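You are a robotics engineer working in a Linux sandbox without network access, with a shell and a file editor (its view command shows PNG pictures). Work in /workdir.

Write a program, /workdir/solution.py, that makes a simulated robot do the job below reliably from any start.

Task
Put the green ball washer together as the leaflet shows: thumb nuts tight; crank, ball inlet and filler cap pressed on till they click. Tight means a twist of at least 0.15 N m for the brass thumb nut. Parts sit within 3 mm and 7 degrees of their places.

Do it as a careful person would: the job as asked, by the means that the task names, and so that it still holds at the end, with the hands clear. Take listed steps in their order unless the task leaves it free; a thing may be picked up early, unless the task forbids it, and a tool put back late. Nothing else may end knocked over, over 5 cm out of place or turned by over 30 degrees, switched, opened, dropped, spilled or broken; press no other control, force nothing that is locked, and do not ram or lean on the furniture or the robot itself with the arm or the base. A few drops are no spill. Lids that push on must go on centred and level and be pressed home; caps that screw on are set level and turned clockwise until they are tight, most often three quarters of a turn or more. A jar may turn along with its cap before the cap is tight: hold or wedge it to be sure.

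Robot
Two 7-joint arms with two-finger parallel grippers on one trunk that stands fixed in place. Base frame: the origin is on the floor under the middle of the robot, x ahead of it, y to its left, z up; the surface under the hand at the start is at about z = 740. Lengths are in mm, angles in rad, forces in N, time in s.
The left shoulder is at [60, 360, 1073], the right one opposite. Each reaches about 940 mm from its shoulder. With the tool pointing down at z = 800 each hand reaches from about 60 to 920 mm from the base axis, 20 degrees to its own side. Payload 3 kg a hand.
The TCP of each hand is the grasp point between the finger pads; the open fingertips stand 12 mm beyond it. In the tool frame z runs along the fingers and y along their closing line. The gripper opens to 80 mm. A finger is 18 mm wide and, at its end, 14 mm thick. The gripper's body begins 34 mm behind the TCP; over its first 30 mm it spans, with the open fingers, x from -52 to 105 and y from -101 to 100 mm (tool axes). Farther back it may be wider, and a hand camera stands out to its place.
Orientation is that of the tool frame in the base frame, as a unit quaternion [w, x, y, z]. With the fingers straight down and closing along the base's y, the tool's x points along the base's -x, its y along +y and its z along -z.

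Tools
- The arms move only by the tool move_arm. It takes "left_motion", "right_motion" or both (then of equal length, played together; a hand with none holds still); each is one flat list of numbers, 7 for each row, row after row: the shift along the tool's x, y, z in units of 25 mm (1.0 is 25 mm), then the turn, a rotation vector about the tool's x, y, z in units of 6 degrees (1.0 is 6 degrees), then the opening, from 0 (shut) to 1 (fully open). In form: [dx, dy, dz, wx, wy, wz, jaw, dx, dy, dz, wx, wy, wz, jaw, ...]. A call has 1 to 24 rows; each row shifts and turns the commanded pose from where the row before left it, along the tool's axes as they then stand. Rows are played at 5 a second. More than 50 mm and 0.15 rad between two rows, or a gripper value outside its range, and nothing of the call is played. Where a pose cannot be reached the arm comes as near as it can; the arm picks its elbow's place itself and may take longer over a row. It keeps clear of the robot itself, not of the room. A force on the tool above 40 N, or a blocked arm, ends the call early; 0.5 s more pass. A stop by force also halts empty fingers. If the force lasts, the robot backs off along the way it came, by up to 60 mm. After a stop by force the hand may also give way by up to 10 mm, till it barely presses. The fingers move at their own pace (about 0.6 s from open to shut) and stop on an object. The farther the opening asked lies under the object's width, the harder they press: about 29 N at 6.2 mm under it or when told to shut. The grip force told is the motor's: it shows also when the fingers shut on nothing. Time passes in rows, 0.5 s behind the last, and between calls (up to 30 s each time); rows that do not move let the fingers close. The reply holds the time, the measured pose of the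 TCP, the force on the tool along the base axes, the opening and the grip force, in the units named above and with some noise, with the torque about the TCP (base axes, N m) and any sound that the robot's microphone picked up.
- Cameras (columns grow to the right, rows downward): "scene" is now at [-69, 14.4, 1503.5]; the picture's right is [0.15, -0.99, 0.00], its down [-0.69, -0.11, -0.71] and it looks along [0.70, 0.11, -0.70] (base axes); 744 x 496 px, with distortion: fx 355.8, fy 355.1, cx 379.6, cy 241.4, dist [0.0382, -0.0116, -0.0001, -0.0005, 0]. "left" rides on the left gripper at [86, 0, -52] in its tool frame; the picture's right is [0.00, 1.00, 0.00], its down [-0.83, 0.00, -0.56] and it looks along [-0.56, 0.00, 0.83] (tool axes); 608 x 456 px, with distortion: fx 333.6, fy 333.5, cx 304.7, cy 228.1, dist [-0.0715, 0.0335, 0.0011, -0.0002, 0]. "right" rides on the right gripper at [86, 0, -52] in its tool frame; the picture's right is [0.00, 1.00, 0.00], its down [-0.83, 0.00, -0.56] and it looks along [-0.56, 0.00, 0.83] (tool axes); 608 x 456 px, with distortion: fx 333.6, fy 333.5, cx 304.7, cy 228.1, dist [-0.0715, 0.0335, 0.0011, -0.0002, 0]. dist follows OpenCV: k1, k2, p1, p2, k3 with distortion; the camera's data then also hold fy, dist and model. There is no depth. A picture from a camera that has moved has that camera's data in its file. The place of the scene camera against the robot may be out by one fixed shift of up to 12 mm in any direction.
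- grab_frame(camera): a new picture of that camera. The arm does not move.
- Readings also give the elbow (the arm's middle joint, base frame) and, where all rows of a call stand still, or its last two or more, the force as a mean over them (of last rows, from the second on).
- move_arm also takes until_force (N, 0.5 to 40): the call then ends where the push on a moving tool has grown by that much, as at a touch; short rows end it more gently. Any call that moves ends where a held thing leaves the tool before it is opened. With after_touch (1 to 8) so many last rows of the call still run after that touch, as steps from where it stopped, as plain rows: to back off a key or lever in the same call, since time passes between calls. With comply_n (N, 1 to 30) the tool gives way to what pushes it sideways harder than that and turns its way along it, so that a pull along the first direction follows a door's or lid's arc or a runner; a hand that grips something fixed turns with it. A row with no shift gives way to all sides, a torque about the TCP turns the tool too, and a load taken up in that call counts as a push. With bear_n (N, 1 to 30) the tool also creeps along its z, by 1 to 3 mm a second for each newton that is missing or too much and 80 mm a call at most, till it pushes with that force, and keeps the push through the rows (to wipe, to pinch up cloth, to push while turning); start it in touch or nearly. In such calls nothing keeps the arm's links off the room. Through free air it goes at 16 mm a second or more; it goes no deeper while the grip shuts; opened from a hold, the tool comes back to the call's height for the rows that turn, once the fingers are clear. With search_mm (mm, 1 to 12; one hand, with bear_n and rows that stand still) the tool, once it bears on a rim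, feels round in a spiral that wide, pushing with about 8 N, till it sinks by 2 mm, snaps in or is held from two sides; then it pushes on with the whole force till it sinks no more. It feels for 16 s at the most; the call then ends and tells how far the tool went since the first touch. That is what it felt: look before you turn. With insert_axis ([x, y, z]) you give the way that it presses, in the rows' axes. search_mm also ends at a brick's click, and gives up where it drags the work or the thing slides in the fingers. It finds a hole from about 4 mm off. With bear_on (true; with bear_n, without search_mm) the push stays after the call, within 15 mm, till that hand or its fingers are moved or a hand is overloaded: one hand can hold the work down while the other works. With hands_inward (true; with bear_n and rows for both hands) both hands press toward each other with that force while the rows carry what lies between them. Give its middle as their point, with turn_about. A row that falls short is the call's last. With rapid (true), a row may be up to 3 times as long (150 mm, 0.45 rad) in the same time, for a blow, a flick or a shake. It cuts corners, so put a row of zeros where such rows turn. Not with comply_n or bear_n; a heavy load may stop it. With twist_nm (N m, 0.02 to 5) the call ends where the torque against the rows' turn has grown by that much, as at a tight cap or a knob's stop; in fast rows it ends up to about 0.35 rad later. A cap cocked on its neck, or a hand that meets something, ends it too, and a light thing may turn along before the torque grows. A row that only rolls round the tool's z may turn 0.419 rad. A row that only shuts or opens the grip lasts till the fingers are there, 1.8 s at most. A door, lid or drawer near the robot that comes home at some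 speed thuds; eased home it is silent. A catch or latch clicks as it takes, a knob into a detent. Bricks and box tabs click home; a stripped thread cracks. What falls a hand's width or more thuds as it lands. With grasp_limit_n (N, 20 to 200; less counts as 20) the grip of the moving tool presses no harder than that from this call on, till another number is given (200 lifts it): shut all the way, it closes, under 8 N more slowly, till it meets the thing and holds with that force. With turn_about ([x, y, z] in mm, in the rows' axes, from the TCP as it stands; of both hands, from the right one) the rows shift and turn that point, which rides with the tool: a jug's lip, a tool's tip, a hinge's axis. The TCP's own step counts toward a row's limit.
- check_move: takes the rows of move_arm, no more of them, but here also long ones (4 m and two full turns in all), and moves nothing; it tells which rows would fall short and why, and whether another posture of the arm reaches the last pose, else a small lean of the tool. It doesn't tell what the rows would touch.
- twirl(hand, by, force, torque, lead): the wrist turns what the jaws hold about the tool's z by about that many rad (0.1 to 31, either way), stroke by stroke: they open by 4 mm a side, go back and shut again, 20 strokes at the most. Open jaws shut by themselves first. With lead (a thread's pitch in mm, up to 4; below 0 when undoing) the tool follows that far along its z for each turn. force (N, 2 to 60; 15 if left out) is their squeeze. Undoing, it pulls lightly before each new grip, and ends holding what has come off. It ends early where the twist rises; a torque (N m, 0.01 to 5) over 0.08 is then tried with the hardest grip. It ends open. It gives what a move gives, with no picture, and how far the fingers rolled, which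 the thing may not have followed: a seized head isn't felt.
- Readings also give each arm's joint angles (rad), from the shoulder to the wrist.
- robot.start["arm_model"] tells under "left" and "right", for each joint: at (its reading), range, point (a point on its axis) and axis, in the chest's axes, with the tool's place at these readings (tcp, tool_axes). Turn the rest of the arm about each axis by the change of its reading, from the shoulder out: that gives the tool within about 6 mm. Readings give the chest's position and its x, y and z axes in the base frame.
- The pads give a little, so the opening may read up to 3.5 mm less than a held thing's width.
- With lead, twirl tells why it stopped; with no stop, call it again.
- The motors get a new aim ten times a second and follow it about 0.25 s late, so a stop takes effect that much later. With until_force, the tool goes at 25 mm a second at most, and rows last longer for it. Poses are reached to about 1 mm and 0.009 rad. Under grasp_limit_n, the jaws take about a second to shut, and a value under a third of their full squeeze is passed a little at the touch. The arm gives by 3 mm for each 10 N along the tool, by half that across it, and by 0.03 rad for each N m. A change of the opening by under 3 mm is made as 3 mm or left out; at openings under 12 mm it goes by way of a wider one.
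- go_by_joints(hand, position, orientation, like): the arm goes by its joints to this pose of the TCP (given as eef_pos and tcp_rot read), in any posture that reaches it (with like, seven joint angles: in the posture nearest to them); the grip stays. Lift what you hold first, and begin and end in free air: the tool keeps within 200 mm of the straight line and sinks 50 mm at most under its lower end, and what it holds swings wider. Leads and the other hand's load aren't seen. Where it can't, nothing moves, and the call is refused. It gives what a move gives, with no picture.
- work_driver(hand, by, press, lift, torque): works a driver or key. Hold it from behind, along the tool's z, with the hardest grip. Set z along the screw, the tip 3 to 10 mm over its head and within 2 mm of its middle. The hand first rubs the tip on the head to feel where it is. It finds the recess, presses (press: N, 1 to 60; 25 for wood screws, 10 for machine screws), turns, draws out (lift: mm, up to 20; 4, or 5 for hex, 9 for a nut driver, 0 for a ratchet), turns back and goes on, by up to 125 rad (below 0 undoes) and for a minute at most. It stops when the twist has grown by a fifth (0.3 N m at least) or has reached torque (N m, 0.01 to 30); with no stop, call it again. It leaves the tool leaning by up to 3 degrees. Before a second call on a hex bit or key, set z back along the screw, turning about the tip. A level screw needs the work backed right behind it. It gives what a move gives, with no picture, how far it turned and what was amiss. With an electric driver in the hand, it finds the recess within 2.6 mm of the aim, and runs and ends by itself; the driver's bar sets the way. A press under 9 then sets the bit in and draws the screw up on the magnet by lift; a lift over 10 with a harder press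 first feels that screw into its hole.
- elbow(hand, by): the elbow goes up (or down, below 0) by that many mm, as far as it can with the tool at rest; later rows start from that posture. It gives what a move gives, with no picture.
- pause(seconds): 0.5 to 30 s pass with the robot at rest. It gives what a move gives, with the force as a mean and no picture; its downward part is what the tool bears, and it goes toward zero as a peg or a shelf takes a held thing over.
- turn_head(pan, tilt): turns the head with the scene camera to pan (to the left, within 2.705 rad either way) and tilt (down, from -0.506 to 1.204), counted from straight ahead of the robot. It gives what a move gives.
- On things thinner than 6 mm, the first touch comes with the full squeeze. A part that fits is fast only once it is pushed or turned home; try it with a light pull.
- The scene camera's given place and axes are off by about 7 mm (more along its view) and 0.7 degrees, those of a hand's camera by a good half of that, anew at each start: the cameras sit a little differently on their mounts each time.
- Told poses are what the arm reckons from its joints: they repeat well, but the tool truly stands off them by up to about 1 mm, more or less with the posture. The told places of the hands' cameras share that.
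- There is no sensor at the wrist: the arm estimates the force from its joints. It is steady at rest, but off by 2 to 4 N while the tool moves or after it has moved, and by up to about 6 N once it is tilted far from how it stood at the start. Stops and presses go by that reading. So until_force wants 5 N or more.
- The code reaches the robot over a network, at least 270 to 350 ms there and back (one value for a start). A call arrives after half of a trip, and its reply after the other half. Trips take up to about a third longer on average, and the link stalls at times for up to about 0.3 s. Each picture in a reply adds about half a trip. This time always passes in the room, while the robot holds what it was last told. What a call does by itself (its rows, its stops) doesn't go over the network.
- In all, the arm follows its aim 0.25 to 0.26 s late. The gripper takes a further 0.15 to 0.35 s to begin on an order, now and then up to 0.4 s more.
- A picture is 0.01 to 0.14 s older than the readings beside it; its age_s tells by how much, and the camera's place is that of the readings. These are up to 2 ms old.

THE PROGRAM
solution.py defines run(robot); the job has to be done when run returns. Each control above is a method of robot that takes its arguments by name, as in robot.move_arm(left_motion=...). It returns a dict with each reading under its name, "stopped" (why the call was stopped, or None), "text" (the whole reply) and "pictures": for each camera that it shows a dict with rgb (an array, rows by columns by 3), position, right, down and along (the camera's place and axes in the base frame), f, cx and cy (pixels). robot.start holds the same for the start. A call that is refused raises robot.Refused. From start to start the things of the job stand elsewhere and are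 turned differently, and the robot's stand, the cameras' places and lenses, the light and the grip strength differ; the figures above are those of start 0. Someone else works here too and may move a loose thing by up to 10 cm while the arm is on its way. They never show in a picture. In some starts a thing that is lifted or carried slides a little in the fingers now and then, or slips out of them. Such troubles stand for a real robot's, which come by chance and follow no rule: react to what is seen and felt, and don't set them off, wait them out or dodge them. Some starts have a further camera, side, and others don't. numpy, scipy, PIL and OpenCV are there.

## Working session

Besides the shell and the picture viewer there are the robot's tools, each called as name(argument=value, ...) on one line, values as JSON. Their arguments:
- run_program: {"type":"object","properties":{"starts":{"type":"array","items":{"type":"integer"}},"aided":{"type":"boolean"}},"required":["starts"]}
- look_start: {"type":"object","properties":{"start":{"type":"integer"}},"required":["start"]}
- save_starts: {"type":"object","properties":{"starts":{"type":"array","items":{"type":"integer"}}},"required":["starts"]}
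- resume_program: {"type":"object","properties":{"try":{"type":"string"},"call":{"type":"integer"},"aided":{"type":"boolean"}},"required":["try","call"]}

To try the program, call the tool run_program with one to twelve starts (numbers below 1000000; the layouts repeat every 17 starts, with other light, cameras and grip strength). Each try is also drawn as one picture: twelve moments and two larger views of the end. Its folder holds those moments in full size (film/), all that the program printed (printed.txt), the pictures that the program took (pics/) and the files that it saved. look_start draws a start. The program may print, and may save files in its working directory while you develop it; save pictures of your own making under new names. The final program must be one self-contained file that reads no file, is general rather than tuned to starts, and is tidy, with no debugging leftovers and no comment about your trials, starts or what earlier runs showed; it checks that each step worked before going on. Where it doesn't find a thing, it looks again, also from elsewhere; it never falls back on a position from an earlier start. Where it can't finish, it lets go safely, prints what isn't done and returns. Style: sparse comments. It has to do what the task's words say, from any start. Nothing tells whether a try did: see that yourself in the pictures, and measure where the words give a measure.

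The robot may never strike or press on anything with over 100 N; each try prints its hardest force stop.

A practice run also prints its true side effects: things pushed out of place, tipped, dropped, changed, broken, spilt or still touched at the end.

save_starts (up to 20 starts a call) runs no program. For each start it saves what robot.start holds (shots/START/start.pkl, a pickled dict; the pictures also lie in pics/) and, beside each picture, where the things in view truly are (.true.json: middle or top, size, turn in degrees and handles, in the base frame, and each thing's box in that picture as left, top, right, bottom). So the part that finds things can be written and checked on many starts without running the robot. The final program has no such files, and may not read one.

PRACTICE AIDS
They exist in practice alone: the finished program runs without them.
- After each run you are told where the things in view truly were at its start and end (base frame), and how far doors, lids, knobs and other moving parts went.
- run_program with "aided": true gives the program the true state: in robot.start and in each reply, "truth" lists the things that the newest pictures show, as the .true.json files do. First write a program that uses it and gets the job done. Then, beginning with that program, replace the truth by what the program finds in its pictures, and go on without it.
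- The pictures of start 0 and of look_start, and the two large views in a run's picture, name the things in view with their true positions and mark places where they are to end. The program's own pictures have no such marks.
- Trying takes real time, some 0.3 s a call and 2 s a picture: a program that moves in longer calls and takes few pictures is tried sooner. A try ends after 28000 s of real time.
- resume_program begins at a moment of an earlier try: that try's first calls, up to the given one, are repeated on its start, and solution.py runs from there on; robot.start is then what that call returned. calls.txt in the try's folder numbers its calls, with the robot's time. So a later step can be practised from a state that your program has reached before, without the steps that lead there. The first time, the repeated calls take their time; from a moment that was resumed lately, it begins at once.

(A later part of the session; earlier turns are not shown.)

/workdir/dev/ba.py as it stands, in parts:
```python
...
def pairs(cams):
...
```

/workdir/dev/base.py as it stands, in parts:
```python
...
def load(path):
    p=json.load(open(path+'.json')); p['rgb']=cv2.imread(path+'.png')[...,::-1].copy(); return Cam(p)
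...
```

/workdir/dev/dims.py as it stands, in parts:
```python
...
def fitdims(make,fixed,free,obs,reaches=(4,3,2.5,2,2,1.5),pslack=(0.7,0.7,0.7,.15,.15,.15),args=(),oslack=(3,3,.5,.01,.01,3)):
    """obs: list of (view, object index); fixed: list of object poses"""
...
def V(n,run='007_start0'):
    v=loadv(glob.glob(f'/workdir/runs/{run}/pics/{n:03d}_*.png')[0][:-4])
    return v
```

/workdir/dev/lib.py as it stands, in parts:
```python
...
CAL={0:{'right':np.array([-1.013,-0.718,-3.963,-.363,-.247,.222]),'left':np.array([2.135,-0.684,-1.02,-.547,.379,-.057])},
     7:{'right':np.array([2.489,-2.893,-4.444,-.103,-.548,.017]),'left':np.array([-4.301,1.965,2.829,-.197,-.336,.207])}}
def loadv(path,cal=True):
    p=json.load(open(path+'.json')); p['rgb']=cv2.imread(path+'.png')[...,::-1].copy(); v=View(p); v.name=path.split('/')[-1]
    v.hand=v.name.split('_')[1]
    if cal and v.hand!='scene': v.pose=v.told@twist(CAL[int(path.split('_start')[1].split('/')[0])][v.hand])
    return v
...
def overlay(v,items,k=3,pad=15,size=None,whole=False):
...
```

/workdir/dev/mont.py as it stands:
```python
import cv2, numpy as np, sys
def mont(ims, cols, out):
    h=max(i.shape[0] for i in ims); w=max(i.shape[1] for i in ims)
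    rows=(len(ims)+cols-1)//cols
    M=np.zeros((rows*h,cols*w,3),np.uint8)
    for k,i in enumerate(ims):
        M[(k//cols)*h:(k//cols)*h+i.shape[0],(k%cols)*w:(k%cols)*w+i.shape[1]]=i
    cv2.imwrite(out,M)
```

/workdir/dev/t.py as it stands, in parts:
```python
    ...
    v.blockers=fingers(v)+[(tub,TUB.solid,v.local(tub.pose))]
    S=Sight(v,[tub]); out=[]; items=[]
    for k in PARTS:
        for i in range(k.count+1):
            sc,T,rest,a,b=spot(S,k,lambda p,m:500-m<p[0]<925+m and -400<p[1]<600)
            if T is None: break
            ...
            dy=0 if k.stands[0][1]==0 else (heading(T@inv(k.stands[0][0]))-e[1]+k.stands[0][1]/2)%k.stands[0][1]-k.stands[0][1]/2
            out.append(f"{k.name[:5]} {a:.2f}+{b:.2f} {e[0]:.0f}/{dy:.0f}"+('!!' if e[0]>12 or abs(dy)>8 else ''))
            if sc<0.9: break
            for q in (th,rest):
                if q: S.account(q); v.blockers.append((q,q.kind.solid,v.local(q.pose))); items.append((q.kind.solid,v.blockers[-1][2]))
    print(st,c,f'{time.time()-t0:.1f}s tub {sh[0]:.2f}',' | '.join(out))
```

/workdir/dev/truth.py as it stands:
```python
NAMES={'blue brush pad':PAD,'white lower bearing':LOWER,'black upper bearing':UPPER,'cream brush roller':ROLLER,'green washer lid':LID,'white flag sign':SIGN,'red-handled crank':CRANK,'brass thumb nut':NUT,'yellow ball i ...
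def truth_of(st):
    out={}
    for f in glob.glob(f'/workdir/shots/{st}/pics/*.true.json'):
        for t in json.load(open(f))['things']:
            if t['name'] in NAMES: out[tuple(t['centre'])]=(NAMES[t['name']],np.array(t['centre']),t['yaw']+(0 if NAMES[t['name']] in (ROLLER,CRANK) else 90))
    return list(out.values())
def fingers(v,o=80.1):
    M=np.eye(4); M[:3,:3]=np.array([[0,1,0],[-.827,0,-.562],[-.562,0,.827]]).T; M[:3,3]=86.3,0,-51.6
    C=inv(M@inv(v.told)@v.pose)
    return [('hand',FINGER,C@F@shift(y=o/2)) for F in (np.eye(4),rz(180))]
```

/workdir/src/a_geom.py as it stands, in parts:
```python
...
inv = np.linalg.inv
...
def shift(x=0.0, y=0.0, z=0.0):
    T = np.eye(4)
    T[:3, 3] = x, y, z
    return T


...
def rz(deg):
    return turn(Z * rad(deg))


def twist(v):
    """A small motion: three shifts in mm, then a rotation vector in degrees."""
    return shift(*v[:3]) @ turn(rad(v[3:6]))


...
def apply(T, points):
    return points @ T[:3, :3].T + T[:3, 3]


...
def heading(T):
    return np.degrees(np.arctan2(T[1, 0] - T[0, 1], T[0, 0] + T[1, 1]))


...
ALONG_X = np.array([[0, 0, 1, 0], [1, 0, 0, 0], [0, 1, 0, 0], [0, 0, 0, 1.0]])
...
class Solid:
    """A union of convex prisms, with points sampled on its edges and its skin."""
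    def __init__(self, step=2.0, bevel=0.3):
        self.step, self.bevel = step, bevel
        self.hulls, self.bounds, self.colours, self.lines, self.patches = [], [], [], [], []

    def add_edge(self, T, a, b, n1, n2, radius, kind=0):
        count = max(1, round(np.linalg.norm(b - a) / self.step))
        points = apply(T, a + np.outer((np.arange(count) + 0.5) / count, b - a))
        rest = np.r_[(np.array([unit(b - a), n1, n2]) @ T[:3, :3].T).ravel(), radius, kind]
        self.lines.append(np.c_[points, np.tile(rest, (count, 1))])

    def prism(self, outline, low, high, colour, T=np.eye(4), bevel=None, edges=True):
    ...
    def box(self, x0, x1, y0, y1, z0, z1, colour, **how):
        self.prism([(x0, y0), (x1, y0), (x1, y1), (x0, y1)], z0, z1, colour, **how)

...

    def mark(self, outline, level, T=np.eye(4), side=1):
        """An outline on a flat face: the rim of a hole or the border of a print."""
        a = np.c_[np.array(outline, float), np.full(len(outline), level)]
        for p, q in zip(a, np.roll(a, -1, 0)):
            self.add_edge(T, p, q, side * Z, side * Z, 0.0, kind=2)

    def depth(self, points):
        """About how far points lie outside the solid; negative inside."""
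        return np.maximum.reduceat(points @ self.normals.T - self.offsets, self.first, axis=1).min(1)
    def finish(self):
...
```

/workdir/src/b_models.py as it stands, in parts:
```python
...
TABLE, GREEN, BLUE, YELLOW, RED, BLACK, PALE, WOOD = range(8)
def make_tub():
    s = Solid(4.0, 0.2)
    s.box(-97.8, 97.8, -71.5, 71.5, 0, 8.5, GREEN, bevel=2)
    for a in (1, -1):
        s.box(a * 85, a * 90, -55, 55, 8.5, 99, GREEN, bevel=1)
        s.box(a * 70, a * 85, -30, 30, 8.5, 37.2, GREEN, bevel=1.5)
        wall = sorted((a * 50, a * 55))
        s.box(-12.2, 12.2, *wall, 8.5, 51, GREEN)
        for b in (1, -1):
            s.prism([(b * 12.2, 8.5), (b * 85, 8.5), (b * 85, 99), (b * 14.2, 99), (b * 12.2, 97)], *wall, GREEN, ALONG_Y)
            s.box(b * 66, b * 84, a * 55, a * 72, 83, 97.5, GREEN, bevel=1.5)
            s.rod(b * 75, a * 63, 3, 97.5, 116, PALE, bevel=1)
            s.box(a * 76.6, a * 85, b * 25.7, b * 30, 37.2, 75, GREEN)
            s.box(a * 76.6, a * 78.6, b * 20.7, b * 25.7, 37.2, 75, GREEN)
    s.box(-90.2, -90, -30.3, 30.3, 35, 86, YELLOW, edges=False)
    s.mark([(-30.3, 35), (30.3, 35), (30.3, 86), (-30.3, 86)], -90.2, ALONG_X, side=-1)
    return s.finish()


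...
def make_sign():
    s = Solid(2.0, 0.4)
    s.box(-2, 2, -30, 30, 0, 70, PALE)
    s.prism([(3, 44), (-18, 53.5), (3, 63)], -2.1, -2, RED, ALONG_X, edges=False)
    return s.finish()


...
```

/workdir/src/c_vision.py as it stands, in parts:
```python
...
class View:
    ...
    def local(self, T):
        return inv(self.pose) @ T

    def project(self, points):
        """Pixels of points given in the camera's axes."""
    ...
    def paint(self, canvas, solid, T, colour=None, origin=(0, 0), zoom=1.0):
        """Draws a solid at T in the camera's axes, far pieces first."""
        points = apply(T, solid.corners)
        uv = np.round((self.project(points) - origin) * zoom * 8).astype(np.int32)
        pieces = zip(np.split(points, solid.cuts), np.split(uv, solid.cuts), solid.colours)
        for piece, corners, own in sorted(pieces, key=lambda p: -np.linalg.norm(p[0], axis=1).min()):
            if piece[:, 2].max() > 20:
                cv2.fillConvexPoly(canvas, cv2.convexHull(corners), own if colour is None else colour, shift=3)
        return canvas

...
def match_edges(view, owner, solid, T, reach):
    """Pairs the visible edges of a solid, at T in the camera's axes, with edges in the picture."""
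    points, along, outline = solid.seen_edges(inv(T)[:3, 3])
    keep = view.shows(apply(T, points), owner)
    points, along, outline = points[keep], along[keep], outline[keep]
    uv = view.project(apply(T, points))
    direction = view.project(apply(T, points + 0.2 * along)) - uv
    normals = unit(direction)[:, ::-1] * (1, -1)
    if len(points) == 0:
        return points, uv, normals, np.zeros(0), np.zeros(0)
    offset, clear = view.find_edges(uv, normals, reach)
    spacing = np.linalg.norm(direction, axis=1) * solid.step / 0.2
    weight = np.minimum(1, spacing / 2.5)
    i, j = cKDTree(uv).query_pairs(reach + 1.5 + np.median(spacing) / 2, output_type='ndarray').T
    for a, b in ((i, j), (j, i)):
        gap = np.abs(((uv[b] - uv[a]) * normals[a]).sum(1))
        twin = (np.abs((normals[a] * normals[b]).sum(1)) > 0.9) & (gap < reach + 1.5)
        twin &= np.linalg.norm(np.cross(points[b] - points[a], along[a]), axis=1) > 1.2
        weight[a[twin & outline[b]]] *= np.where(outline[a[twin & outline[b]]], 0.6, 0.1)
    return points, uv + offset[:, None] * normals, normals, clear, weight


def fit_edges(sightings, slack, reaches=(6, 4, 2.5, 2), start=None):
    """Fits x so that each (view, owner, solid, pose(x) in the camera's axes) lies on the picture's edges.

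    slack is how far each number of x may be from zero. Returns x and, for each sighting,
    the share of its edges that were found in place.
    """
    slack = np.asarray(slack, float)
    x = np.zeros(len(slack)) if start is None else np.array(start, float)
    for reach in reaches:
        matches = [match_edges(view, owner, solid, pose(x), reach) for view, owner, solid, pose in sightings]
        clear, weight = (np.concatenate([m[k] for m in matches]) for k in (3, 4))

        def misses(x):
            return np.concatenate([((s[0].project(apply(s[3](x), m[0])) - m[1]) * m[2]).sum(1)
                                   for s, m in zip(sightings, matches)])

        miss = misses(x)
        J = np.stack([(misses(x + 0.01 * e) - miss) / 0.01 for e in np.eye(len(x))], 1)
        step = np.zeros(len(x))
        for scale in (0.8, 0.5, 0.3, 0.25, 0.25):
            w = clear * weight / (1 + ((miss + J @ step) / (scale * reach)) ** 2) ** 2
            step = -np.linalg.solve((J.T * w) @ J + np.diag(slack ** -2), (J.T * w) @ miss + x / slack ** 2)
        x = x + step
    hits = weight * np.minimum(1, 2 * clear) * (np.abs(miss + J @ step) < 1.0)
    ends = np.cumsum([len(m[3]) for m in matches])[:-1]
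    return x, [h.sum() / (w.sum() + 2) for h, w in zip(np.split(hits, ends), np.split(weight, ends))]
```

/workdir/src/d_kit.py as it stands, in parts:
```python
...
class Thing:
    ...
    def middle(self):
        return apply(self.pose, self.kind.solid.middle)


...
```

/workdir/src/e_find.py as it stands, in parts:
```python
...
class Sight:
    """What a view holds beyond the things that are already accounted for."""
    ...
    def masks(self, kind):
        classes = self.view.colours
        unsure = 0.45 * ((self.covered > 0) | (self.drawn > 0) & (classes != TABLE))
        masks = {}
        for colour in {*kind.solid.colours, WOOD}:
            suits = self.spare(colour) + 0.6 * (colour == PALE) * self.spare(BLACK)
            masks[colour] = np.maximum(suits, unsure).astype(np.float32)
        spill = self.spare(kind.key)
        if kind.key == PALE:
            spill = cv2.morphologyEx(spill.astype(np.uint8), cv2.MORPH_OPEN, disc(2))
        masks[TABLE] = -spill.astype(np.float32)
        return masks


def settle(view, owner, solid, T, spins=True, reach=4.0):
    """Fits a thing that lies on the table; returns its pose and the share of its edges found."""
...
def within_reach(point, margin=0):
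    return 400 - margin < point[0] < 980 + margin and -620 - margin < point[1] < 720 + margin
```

View /workdir/v/a.png

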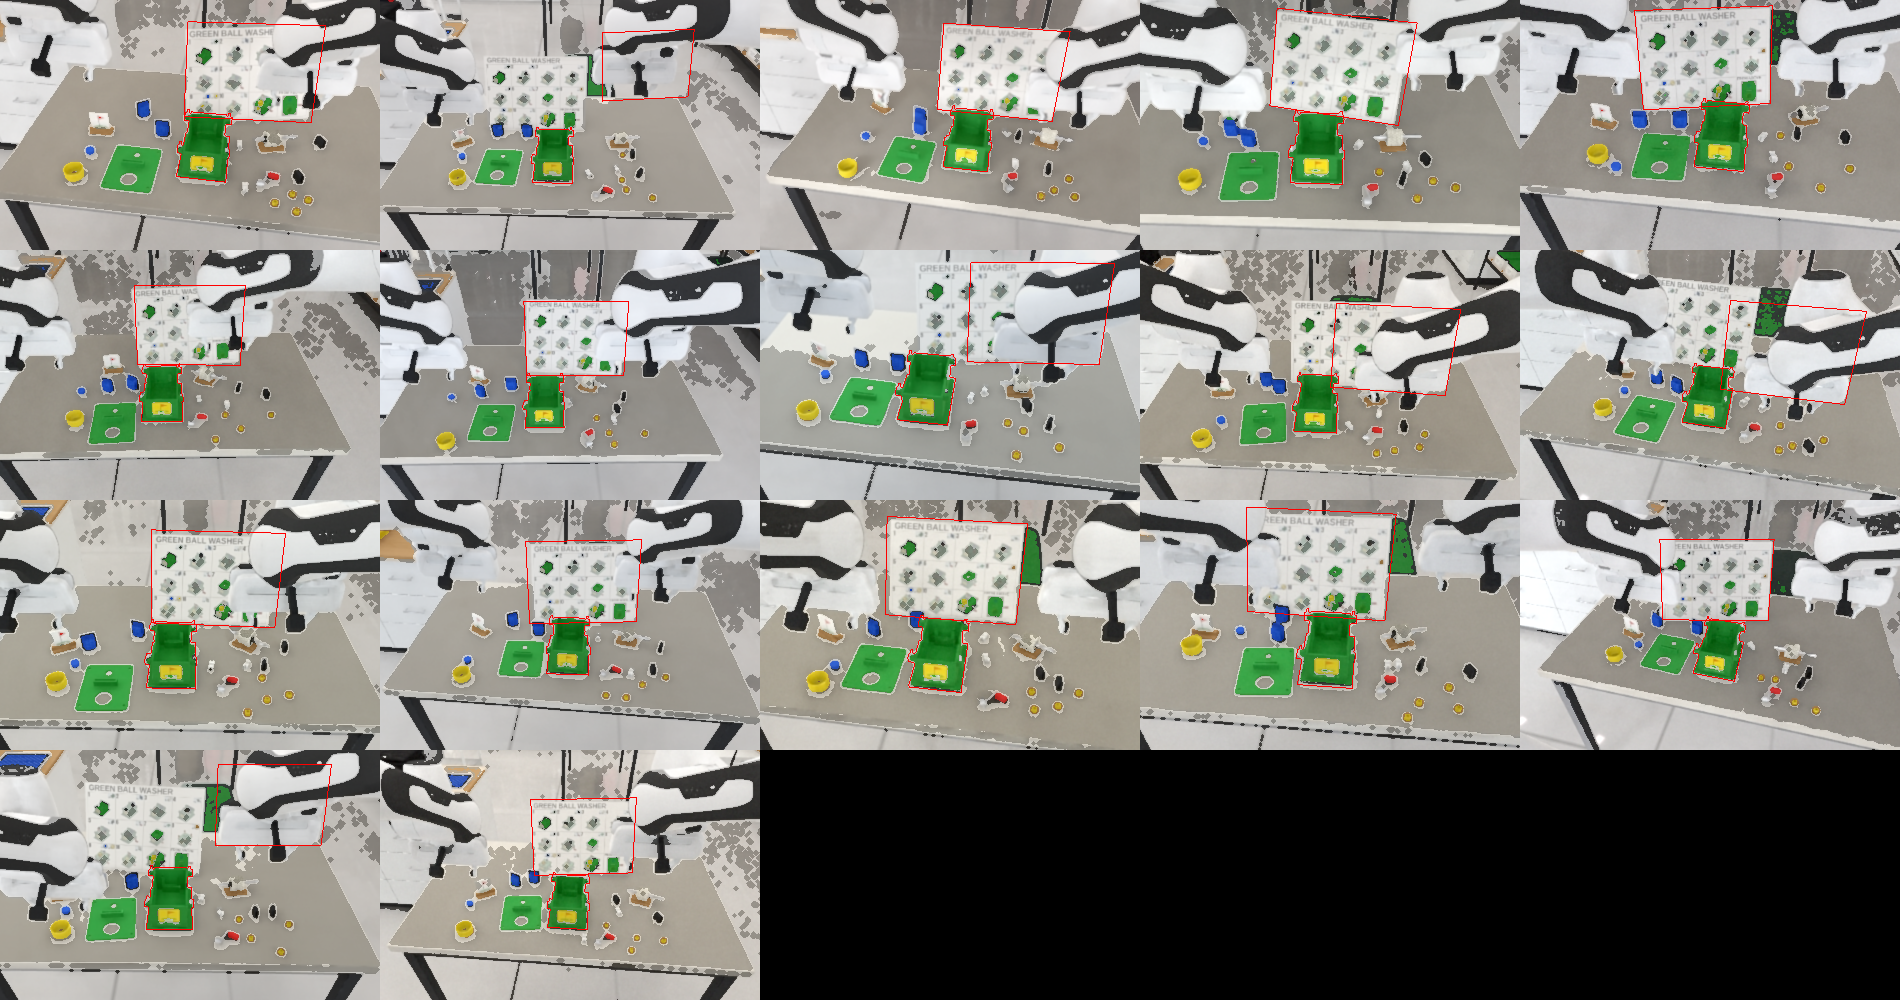

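```bash
cd /workdir; export OMP_NUM_THREADS=1 OPENBLAS_NUM_THREADS=1; python3 - <<'E'
s=open('dev/t.py').read()
s=s.replace("S=Sight(v,[tub]); out=[]; items=[]","""L=pickle.load(open('/workdir/dev/leaflets.pkl','rb')); L.update({1:shift(935,150,740),7:shift(925,10,740)@rz(8),8:shift(930,-40,740),9:shift(930,150,740),15:shift(920,190,740)})
    leaf=Thing(LEAFLET,L[st],'fixed'); S=Sight(v,[tub,leaf]); out=[]; items=[]; good=[]
    def allowed(p,m):
        q=apply(inv(leaf.pose),p); r=apply(inv(tub.pose),p)
        return 490<p[0] and within_reach(p,m) and not (q[0]>m and abs(q[1])<218) and (abs(r[0])>95-m or abs(r[1])>70-m)""")
s=s.replace("lambda p,m:500-m<p[0]<925+m and -400<p[1]<600","allowed")
s=s.replace("""            out.append(f"{k.name[:5]} {a:.2f}+{b:.2f} {e[0]:.0f}/{dy:.0f}"+('!!' if e[0]>12 or abs(dy)>8 else ''))
            if sc<0.9: break""","""            bad=e[0]>7 or abs(dy)>6
            if (bad and sc>1.0) or (not bad and sc<1.25): out.append(f"{k.name[:5]} {a:.2f}+{b:.2f} {e[0]:.0f}/{dy:.0f}"+('!!' if bad else ''))
            if sc<1.15: break
            good.append(k.name[:2])""").replace("' | '.join(out))","''.join(good),' | '.join(out))")
open('dev/t.py','w').write(s)
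E
python3 dev/t.py $(seq 0 16)
```

```text
0 right 2.8s tub 0.87 rocrbrbrbrththththupuplololo brush 0.54+0.77 14/88!! | lower 0.44+0.74 163/22!!
0 left 2.1s tub 0.70 lisibabrbrfi rolle 0.52+0.59 14/180!! | sign 0.83+0.67 2/-180!! | brush 0.74+0.58 1/12!! | upper 0.41+0.65 150/-39!! | lower 0.49+0.57 84/63!!
1 right 3.2s tub 0.83 lirocrbrbrththththupuplolo lower 0.51+0.56 414/-80!!
1 left 2.8s tub 0.77 lisibabrbrfilololo brush 0.81+0.69 2/7!! | lower 0.64+0.70 227/62!! | lower 0.59+0.59 255/63!! | lower 0.56+0.60 282/62!!
2 right 2.4s tub 0.81 rocrbrbrththththupuplololo brush 0.47+0.69 52/158!! | lower 0.44+0.87 57/-69!!
2 left 2.1s tub 0.74 lisibabrbrfiup sign 0.80+0.67 3/178!!
3 right 2.0s tub 0.84 rocrththththupuplolo 
3 left 2.5s tub 0.80 lirosicrbabrbrfithuplo sign 0.56+0.82 2/179!! | crank 0.46+0.59 555/60!! | lower 0.73+0.71 1/-12!!
4 right 2.3s tub 0.84 rocrbrththththupuplolo lower 0.51+0.52 332/-8!!
4 left 3.5s tub 0.85 lirosicrbabrbrfiththuplo sign 0.81+0.69 2/179!! | crank 0.52+0.71 2/-0
5 right 3.8s tub 0.77 lirosicrbrbrththththupuplololo rolle 0.36+0.67 206/27!! | lower 0.43+0.76 159/12!!
5 left 2.4s tub 0.75 lirosibabrbrfi rolle 0.60+0.69 22/180!! | rolle 0.63+0.37 390/61!! | sign 0.77+0.84 2/179!! | lower 0.56+0.56 300/65!!
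6 right 2.5s tub 0.85 lirosicrbrbrththththupuplolo lower 0.44+0.67 118/-68!!
6 left 1.7s tub 0.81 lirosibabrbrfi rolle 0.46+0.71 72/-108!! | sign 0.71+0.86 1/177!! | crank 0.50+0.60 576/19!!
7 right 2.7s tub 0.76 rocrththththupuplolo lower 0.61+0.62 1/1
7 left 2.9s tub 0.75 lirosicrbabrbrfilo rolle 0.49+0.67 3/-2 | lower 0.52+0.64 1/-1 | lower 0.42+0.68 1/0
8 right 3.9s tub 0.81 rocrbrbrththththupuplolo rolle 0.51+0.67 3/-4 | rolle 0.44+0.67 310/76!! | brush 0.59+0.66 4/-1
8 left 3.8s tub 0.77 lisisibabrbrfilo rolle 0.55+0.58 4/0 | sign 0.60+0.58 548/163!! | lower 0.59+0.55 314/57!!
9 right 4.6s tub 0.76 lirocrbrbrththththupuplololo rolle 0.44+0.60 320/-40!! | lower 0.58+0.62 2/7!!
9 left 4.9s tub 0.80 lirosicrbabrbrfithlololo rolle 0.59+0.53 543/124!! | sign 0.55+0.61 3/-175!! | upper 0.45+0.67 7/-18!! | lower 0.47+0.82 106/40!! | lower 0.45+0.74 22/0!!
10 right 3.0s tub 0.82 lirocrbrbrbrththththupuplolo brush 0.47+0.84 17/121!! | brush 0.47+0.75 5/-5 | lower 0.55+0.66 0/1 | lower 0.45+0.61 53/20!!
10 left 2.7s tub 0.78 lisibabrbrfilo rolle 0.55+0.47 18/-176!! | upper 0.42+0.67 114/-77!! | lower 0.62+0.54 127/-26!! | lower 0.46+0.61 478/-83!!
11 right 5.0s tub 0.81 rocrbrththupuplololo brush 0.54+0.67 3/-1 | brush 0.41+0.66 16/128!! | thumb 0.40+0.57 1/0 | upper 0.31+0.78 569/-23!!
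11 left 1.5s tub 0.76 lisibabrbrfi sign 0.81+0.63 2/180!!
12 right 2.7s tub 0.86 rocrbrththththupupuplolo brush 0.60+0.84 10/178!! | upper 0.41+0.76 508/-29!! | lower 0.40+0.68 160/40!!
12 left 3.2s tub 0.82 lirosicrbabrbrfiththuplo lower 0.45+0.66 95/11!!
13 right 3.5s tub 0.82 rocrbrbrththththupuplolo lower 0.53+0.65 1/1 | lower 0.42+0.60 68/6!!
13 left 2.5s tub 0.80 lirosicrbabrbrfithup rolle 0.66+0.41 593/-53!! | sign 0.75+0.62 2/-179!! | thumb 0.40+0.71 2/0 | lower 0.49+0.64 2/-3
14 right 1.9s tub 0.83 rocrththththupuplolo 
14 left 3.0s tub 0.80 lirosicrbabrbrfiththlolo sign 0.82+0.63 3/178!! | crank 0.50+0.70 1/2 | lower 0.45+0.75 5/9!!
15 right 3.5s tub 0.79 lirocrbrththththupuplolo brush 0.65+0.86 11/179!! | brush 0.43+0.69 9/-30!! | fille 0.61+0.50 161/0!!
15 left 5.6s tub 0.73 lirosibabrbrfilololo rolle 0.43+0.64 155/-148!! | sign 0.56+0.81 8/1!! | crank 0.46+0.68 639/-26!! | upper 0.34+0.76 181/27!! | lower 0.45+0.80 49/-24!! | lower 0.45+0.80 48/-24!!
16 right 4.0s tub 0.81 lirocrbrbrththththupuplolo lower 0.45+0.67 145/4!!
16 left 2.3s tub 0.75 lisibabrbrfi rolle 0.43+0.58 193/56!! | sign 0.51+0.73 2/-178!! | brush 0.64+0.52 9/105!!
```

```bash
cd /workdir; export OMP_NUM_THREADS=1 OPENBLAS_NUM_THREADS=1; cat > dev/t2.py <<'E'
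exec(open('/workdir/dev/lib.py').read())
for st in (1,2,4,7,8,12,14,16):
  for c,col in (('left',(490,506)),('right',(108,124))):
    v=loadv(f'/workdir/shots/{st}/pics/000_{c}',False)
    g=v.rgb[300:360,:,1].astype(float)
    best=None
    for c0 in list(range(100,190,4))+list(range(420,520,4)):
        p=g[:,c0:c0+8].mean(1); d=-np.diff(p); k=np.argmax(d[8:-8])+8
        if best is None or d[k]>best[0]: best=(d[k],p[k-6:k+8])
    p=best[1]; out=[]
    for gam in (1,2.2):
        d=-np.diff((p/255)**gam); d/=d.sum(); x=np.arange(len(d)); m=(d*x).sum(); s=np.sqrt(abs((d*(x-m)**2).sum())); out+=[m,s,(d*(x-m)**3).sum()/s**3]
    print(st,c,p.round().astype(int),np.array(out))
E
python3 dev/t2.py
```

```text
1 left [187 188 187 187 188 184 148  85  48  45  43  42  41  41] [6.09 1.03 1.08 5.71 0.87 0.77]
1 right [187 186 186 186 187 190 179  99  45  43  43  42  41  41] [ 6.4   0.89 -0.58  6.13  0.83 -3.7 ]
2 left [168 169 167 167 166 168 161  95  57  57  56  54  53  52] [ 6.39  1.12  0.75  6.11  1.02 -0.71]
2 right [137 137 138 138 138 140 125  61  50  52  53  54  54  52] [  6.     0.5   20.33   5.91   0.24 131.53]
4 left [135 134 133 133 134 137 125  83  58  59  57  58  56  56] [ 6.28  1.18 -0.92  6.05  1.17 -2.17]
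4 right [110 110 110 110 111 112 101  48  36  36  36  35  35  35] [ 6.1   0.74 -0.95  5.93  0.68 -4.5 ]
7 left [238 237 240 246 246 228 171 103  61  54  52  52  52  51] [  6.03   0.8    6.13   5.68   0.16 767.69]
7 right [191 190 190 191 191 172 120  66  46  40  38  38  38  37] [5.72 1.25 1.35 5.24 1.01 0.69]
8 left [189 188 188 189 189 204 202 146 142 143 145 144 144 144] [6.57 1.32 0.88 6.72 1.46 1.26]
8 right [124 125 125 125 126 125 110  73  46  40  42  41  42  41] [ 6.34  0.73  7.64  6.09  0.45 35.42]
12 left [164 168 170 175 179 187 142  57  48  50  49  51  50  49] [6.41 1.5  5.18 6.62 2.13 3.2 ]
12 right [110 110  57 104 136 134 128  59  55  52  51  51  52  52] [  6.29   2.24  -4.75   6.88   1.59 -12.86]
14 left [110 110 110 110 110 112 101  47  41  41  40  39  38  38] [ 6.2   0.98  4.77  6.01  0.65 10.17]
14 right [131 147 151 151 138 139 158  84  48  67  74  72  72  73] [7.3  3.63 2.16 8.26 4.5  2.3 ]
16 left [214 215 214 214 215 206 162  95  54  50  49  49  48  48] [5.98 0.97 1.24 5.6  0.82 1.77]
16 right [179 181 179 180 180 171 131  75  40  36  36  34  33  32] [ 6.09  1.12  3.51  5.62  0.69 12.76]
```

```bash
cd /workdir; export OMP_NUM_THREADS=1 OPENBLAS_NUM_THREADS=1; cat > dev/t2.py <<'E'
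exec(open('/workdir/dev/lib.py').read()); exec(open('/workdir/dev/truth.py').read())
ims=[]
for st,c,k in ((7,'left',PAD),(0,'left',PAD)):
    v=loadv(f'/workdir/shots/{st}/pics/000_{c}',False); v.pose=v.told@twist(CAL[st][c]); v.blockers=fingers(v)
    for kk,p,y in truth_of(st):
        if kk is not k: continue
        T0=shift(p[0],p[1],740)@rz(y)@shift(*-k.solid.middle[:2]); ims.append(overlay(v,[(k.solid,v.local(T0))],size=400))
        T,sh=settle(v,None,k.solid,T0); ims.append(overlay(v,[(k.solid,v.local(T))],size=400))
        x,s2=fit_edges([(v,None,k.solid,lambda x:v.local(T0@shift(x[0],x[1])@rz(x[2])))],(4,4,8),(3,2,2))
        print(st,p,y,apply(T,k.solid.middle),heading(T),sh,x,s2)
mont(ims,4,'/workdir/v/a.png')
E
python3 dev/t2.py
```

```text
7 [846. 264. 770.] 0.0 [843.8  263.99 770.  ] -0.9957724717424891 0.5636947827735262 [-2.35 -0.05 -0.58] [np.float64(0.5775329356535092)]
7 [849. 384. 770.] -15.0 [847.42 383.17 770.  ] -15.662875829635349 0.6280795507965085 [-1.31 -1.28 -0.65] [np.float64(0.6279177961788042)]
0 [805. 197. 770.] 2.0 [802.88 197.52 770.  ] 1.5840489350613922 0.5810093757917022 [-1.95  0.48 -0.69] [np.float64(0.5945736730252139)]
0 [902. 277. 770.] 35.0 [898.87 277.77 770.  ] 36.28467761444454 0.6353486827230205 [-0.89  0.35  4.01] [np.float64(0.5981377502401871)]
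```

View /workdir/v/a.png

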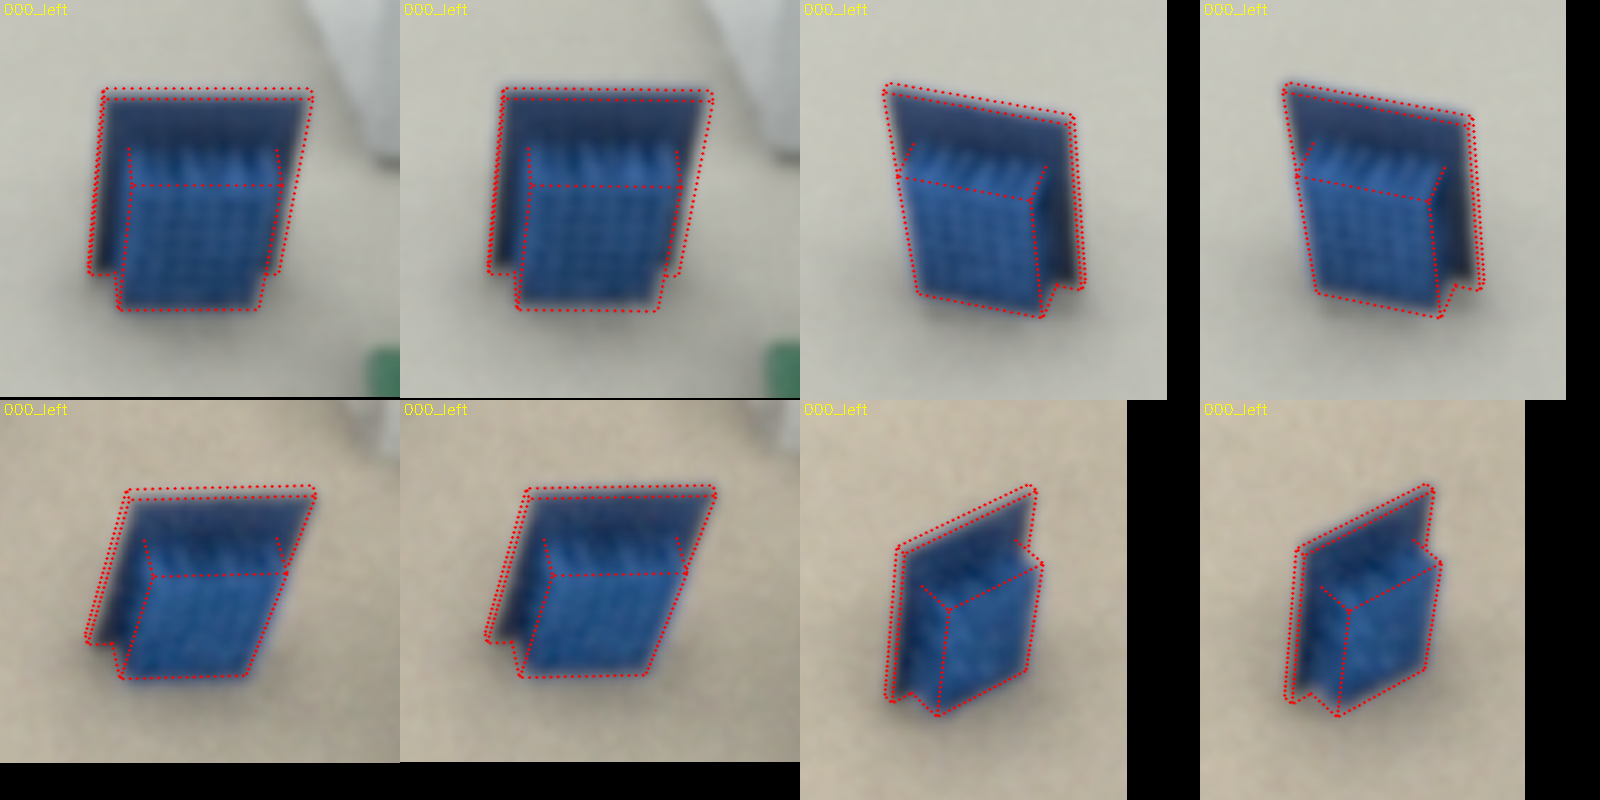

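```bash
cd /workdir; export OMP_NUM_THREADS=1 OPENBLAS_NUM_THREADS=1; python3 - <<'E'
s=open('src/c_vision.py').read()
a=s.index("    i, j = cKDTree(uv)"); b=s.index("def fit_edges")
s=s[:a]+'''    pairs = cKDTree(uv).query_pairs(reach + 1.5 + np.median(spacing) / 2, output_type='ndarray')
    a, b = np.r_[pairs, pairs[:, ::-1]].T
    gap = ((uv[b] - uv[a]) * normals[a]).sum(1)
    twin = (np.abs((normals[a] * normals[b]).sum(1)) > 0.9) & (np.abs(gap) < reach + 1.5)
    twin &= np.linalg.norm(np.cross(points[b] - points[a], along[a]), axis=1) > 1.2
    a, b, gap = a[twin], b[twin], gap[twin]
    # Edges that lie this close merge: the picture's edge may be anywhere between them.
    low, high = np.zeros((2, len(uv)))
    np.minimum.at(low, a, gap)
    np.maximum.at(high, a, gap)
    offset = offset - 0.8 * np.clip(offset, np.maximum(low, -3), np.minimum(high, 3))
    weight[a] *= 0.6
    weight[a[outline[b] & ~outline[a]]] *= 0.15
    return points, uv + offset[:, None] * normals, normals, clear, weight


'''+s[b:]
s=s.replace('''                cv2.fillConvexPoly(canvas, cv2.convexHull(corners), own if colour is None else colour, shift=3)
''','''                cv2.fillConvexPoly(canvas, cv2.convexHull(corners), colour or own, shift=3)
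        for outline, normal, own in solid.prints:
            if (inv(T)[:3, 3] - outline[0]) @ normal > 0:
                corners = np.round((self.project(apply(T, outline)) - origin) * zoom * 8).astype(np.int32)
                cv2.fillConvexPoly(canvas, corners, colour or own, shift=3)
''')
open('src/c_vision.py','w').write(s)
s=open('src/a_geom.py').read()
s=s.replace("self.hulls, self.bounds, self.colours, self.lines, self.patches = [], [], [], [], []","self.hulls, self.bounds, self.colours, self.prints, self.lines, self.patches = ([] for _ in range(6))")
s=s.replace("def mark(self, outline, level, T=np.eye(4), side=1):","def mark(self, outline, level, T=np.eye(4), side=1, colour=None):")
s=s.replace('''            self.add_edge(T, p, q, side * Z, side * Z, 0.0, kind=2)
''','''            self.add_edge(T, p, q, side * Z, side * Z, 0.0, kind=2)
        if colour:
            self.prints.append((apply(T, a), side * T[:3, 2], colour))
''')
open('src/a_geom.py','w').write(s)
s=open('src/b_models.py').read()
s=s.replace("    s.box(-90.2, -90, -30.3, 30.3, 35, 86, YELLOW, edges=False)\n","").replace("-90.2, ALONG_X, side=-1)","-90.2, ALONG_X, side=-1, colour=YELLOW)")
s=s.replace("    s.prism([(3, 44), (-18, 53.5), (3, 63)], -2.1, -2, RED, ALONG_X, edges=False)\n","    s.mark([(3, 44), (-18, 53.5), (3, 63)], -2.1, ALONG_X, side=-1, colour=RED)\n")
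open('src/b_models.py','w').write(s)
s=open('src/e_find.py').read()
s=s.replace("for colour in {*kind.solid.colours, WOOD}:","for colour in {*kind.solid.colours, WOOD, RED}:")
open('src/e_find.py','w').write(s)
E
cat > dev/t2.py <<'E'
exec(open('/workdir/dev/dims.py').read())
def make_sign(fy0=3,fy1=-18,f0=44,f1=63,f2=53.5):
    s = Solid(1.0, .4)
    s.box(-2,2,-30,30,0,70,0)
    s.mark([(fy0, f0), (fy1, f2), (fy0, f1)], -2.1, ALONG_X, side=-1)
    return s.finish()
S,f1,D=fitdims(make_sign,[shift(799,402,745)@rz(3)],['fy0','fy1','f0','f1','f2'],[(V(n),0) for n in (144,151,158,161,164,137)],reaches=(5,4,3,2,2))
mont([overlay(v,[(S,T)],size=300,pad=5) for v,T in f1],6,'/workdir/v/a.png')
E
python3 dev/t2.py;  python3 dev/t.py 0 1 2 3 5 9 10 15
```

```text
make_sign fy0=3.50(0.09), fy1=-18.12(0.29), f0=44.43(0.21), f1=63.41(0.17), f2=53.95(0.15) med 0.252
 obj [[-0.35 -0.51 -0.32  0.   -0.    0.09]] view sd [0.25 0.21 0.39 0.04 0.02 0.01]
0 right 2.8s tub 0.87 rocrbrbrbrththththupuplololo brush 0.54+0.79 14/88!! | lower 0.45+0.72 281/38!!
0 left 2.2s tub 0.73 lirosibabrbrfi rolle 0.53+0.65 13/12!! | lower 0.52+0.60 194/-82!!
1 right 3.4s tub 0.84 lirocrbrbrththththupuplolo lower 0.48+0.55 416/-80!!
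1 left 2.5s tub 0.79 lisibabrbrfilo lower 0.64+0.67 228/62!! | lower 0.58+0.57 259/62!!
2 right 2.5s tub 0.82 rocrbrththththupuplololo brush 0.46+0.66 53/159!! | fille 0.46+0.67 183/0!! | lower 0.44+0.89 57/-69!!
2 left 2.1s tub 0.75 lisibabrbrfiup lower 0.46+0.63 256/61!!
3 right 2.1s tub 0.89 rocrththththupuplolo 
3 left 2.5s tub 0.82 lirosicrbabrbrfithuplo 
5 right 4.4s tub 0.60 lirosicrbrbrththththupuplolo rolle 0.64+0.42 409/158!! | sign 0.73+0.80 10/-4!! | brush 0.60+0.86 9/-0!! | brush 0.64+0.82 11/-0!! | lower 0.58+0.54 323/-19!!
5 left 2.7s tub 0.73 lirosibabrbrfilo rolle 0.56+0.74 25/81!! | rolle 0.62+0.44 395/-108!! | lower 0.53+0.70 299/82!! | lower 0.36+0.75 122/-44!!
9 right 4.9s tub 0.77 lirocrbrbrththththupuplololo rolle 0.44+0.68 320/-39!! | lower 0.44+0.81 268/72!!
9 left 5.2s tub 0.84 lirorocrbabrbrfithuplolo rolle 0.58+0.58 543/124!! | sign 0.45+0.68 2/5 | upper 0.45+0.71 7/-17!! | lower 0.45+0.75 21/-0!! | lower 0.45+0.68 56/4!!
10 right 2.8s tub 0.86 lirocrbrbrbrththththupuplolo brush 0.47+0.84 17/121!! | brush 0.47+0.77 4/-4
10 left 2.7s tub 0.77 lisibabrbrfilolo rolle 0.55+0.53 19/-177!! | sign 0.40+0.70 607/24!! | upper 0.42+0.62 115/-77!! | lower 0.67+0.58 126/-28!! | lower 0.46+0.72 477/-82!! | lower 0.57+0.51 164/64!!
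15 right 2.9s tub 0.51 lirocrbrbrththththupuplolo brush 0.63+0.90 15/176!! | brush 0.51+0.71 5/-6 | lower 0.39+0.66 128/68!!
15 left 5.6s tub 0.74 lirosibabrbrfilololo rolle 0.43+0.66 155/-148!! | upper 0.34+0.76 182/27!! | lower 0.45+0.73 81/-19!! | lower 0.45+0.73 81/-19!!
```

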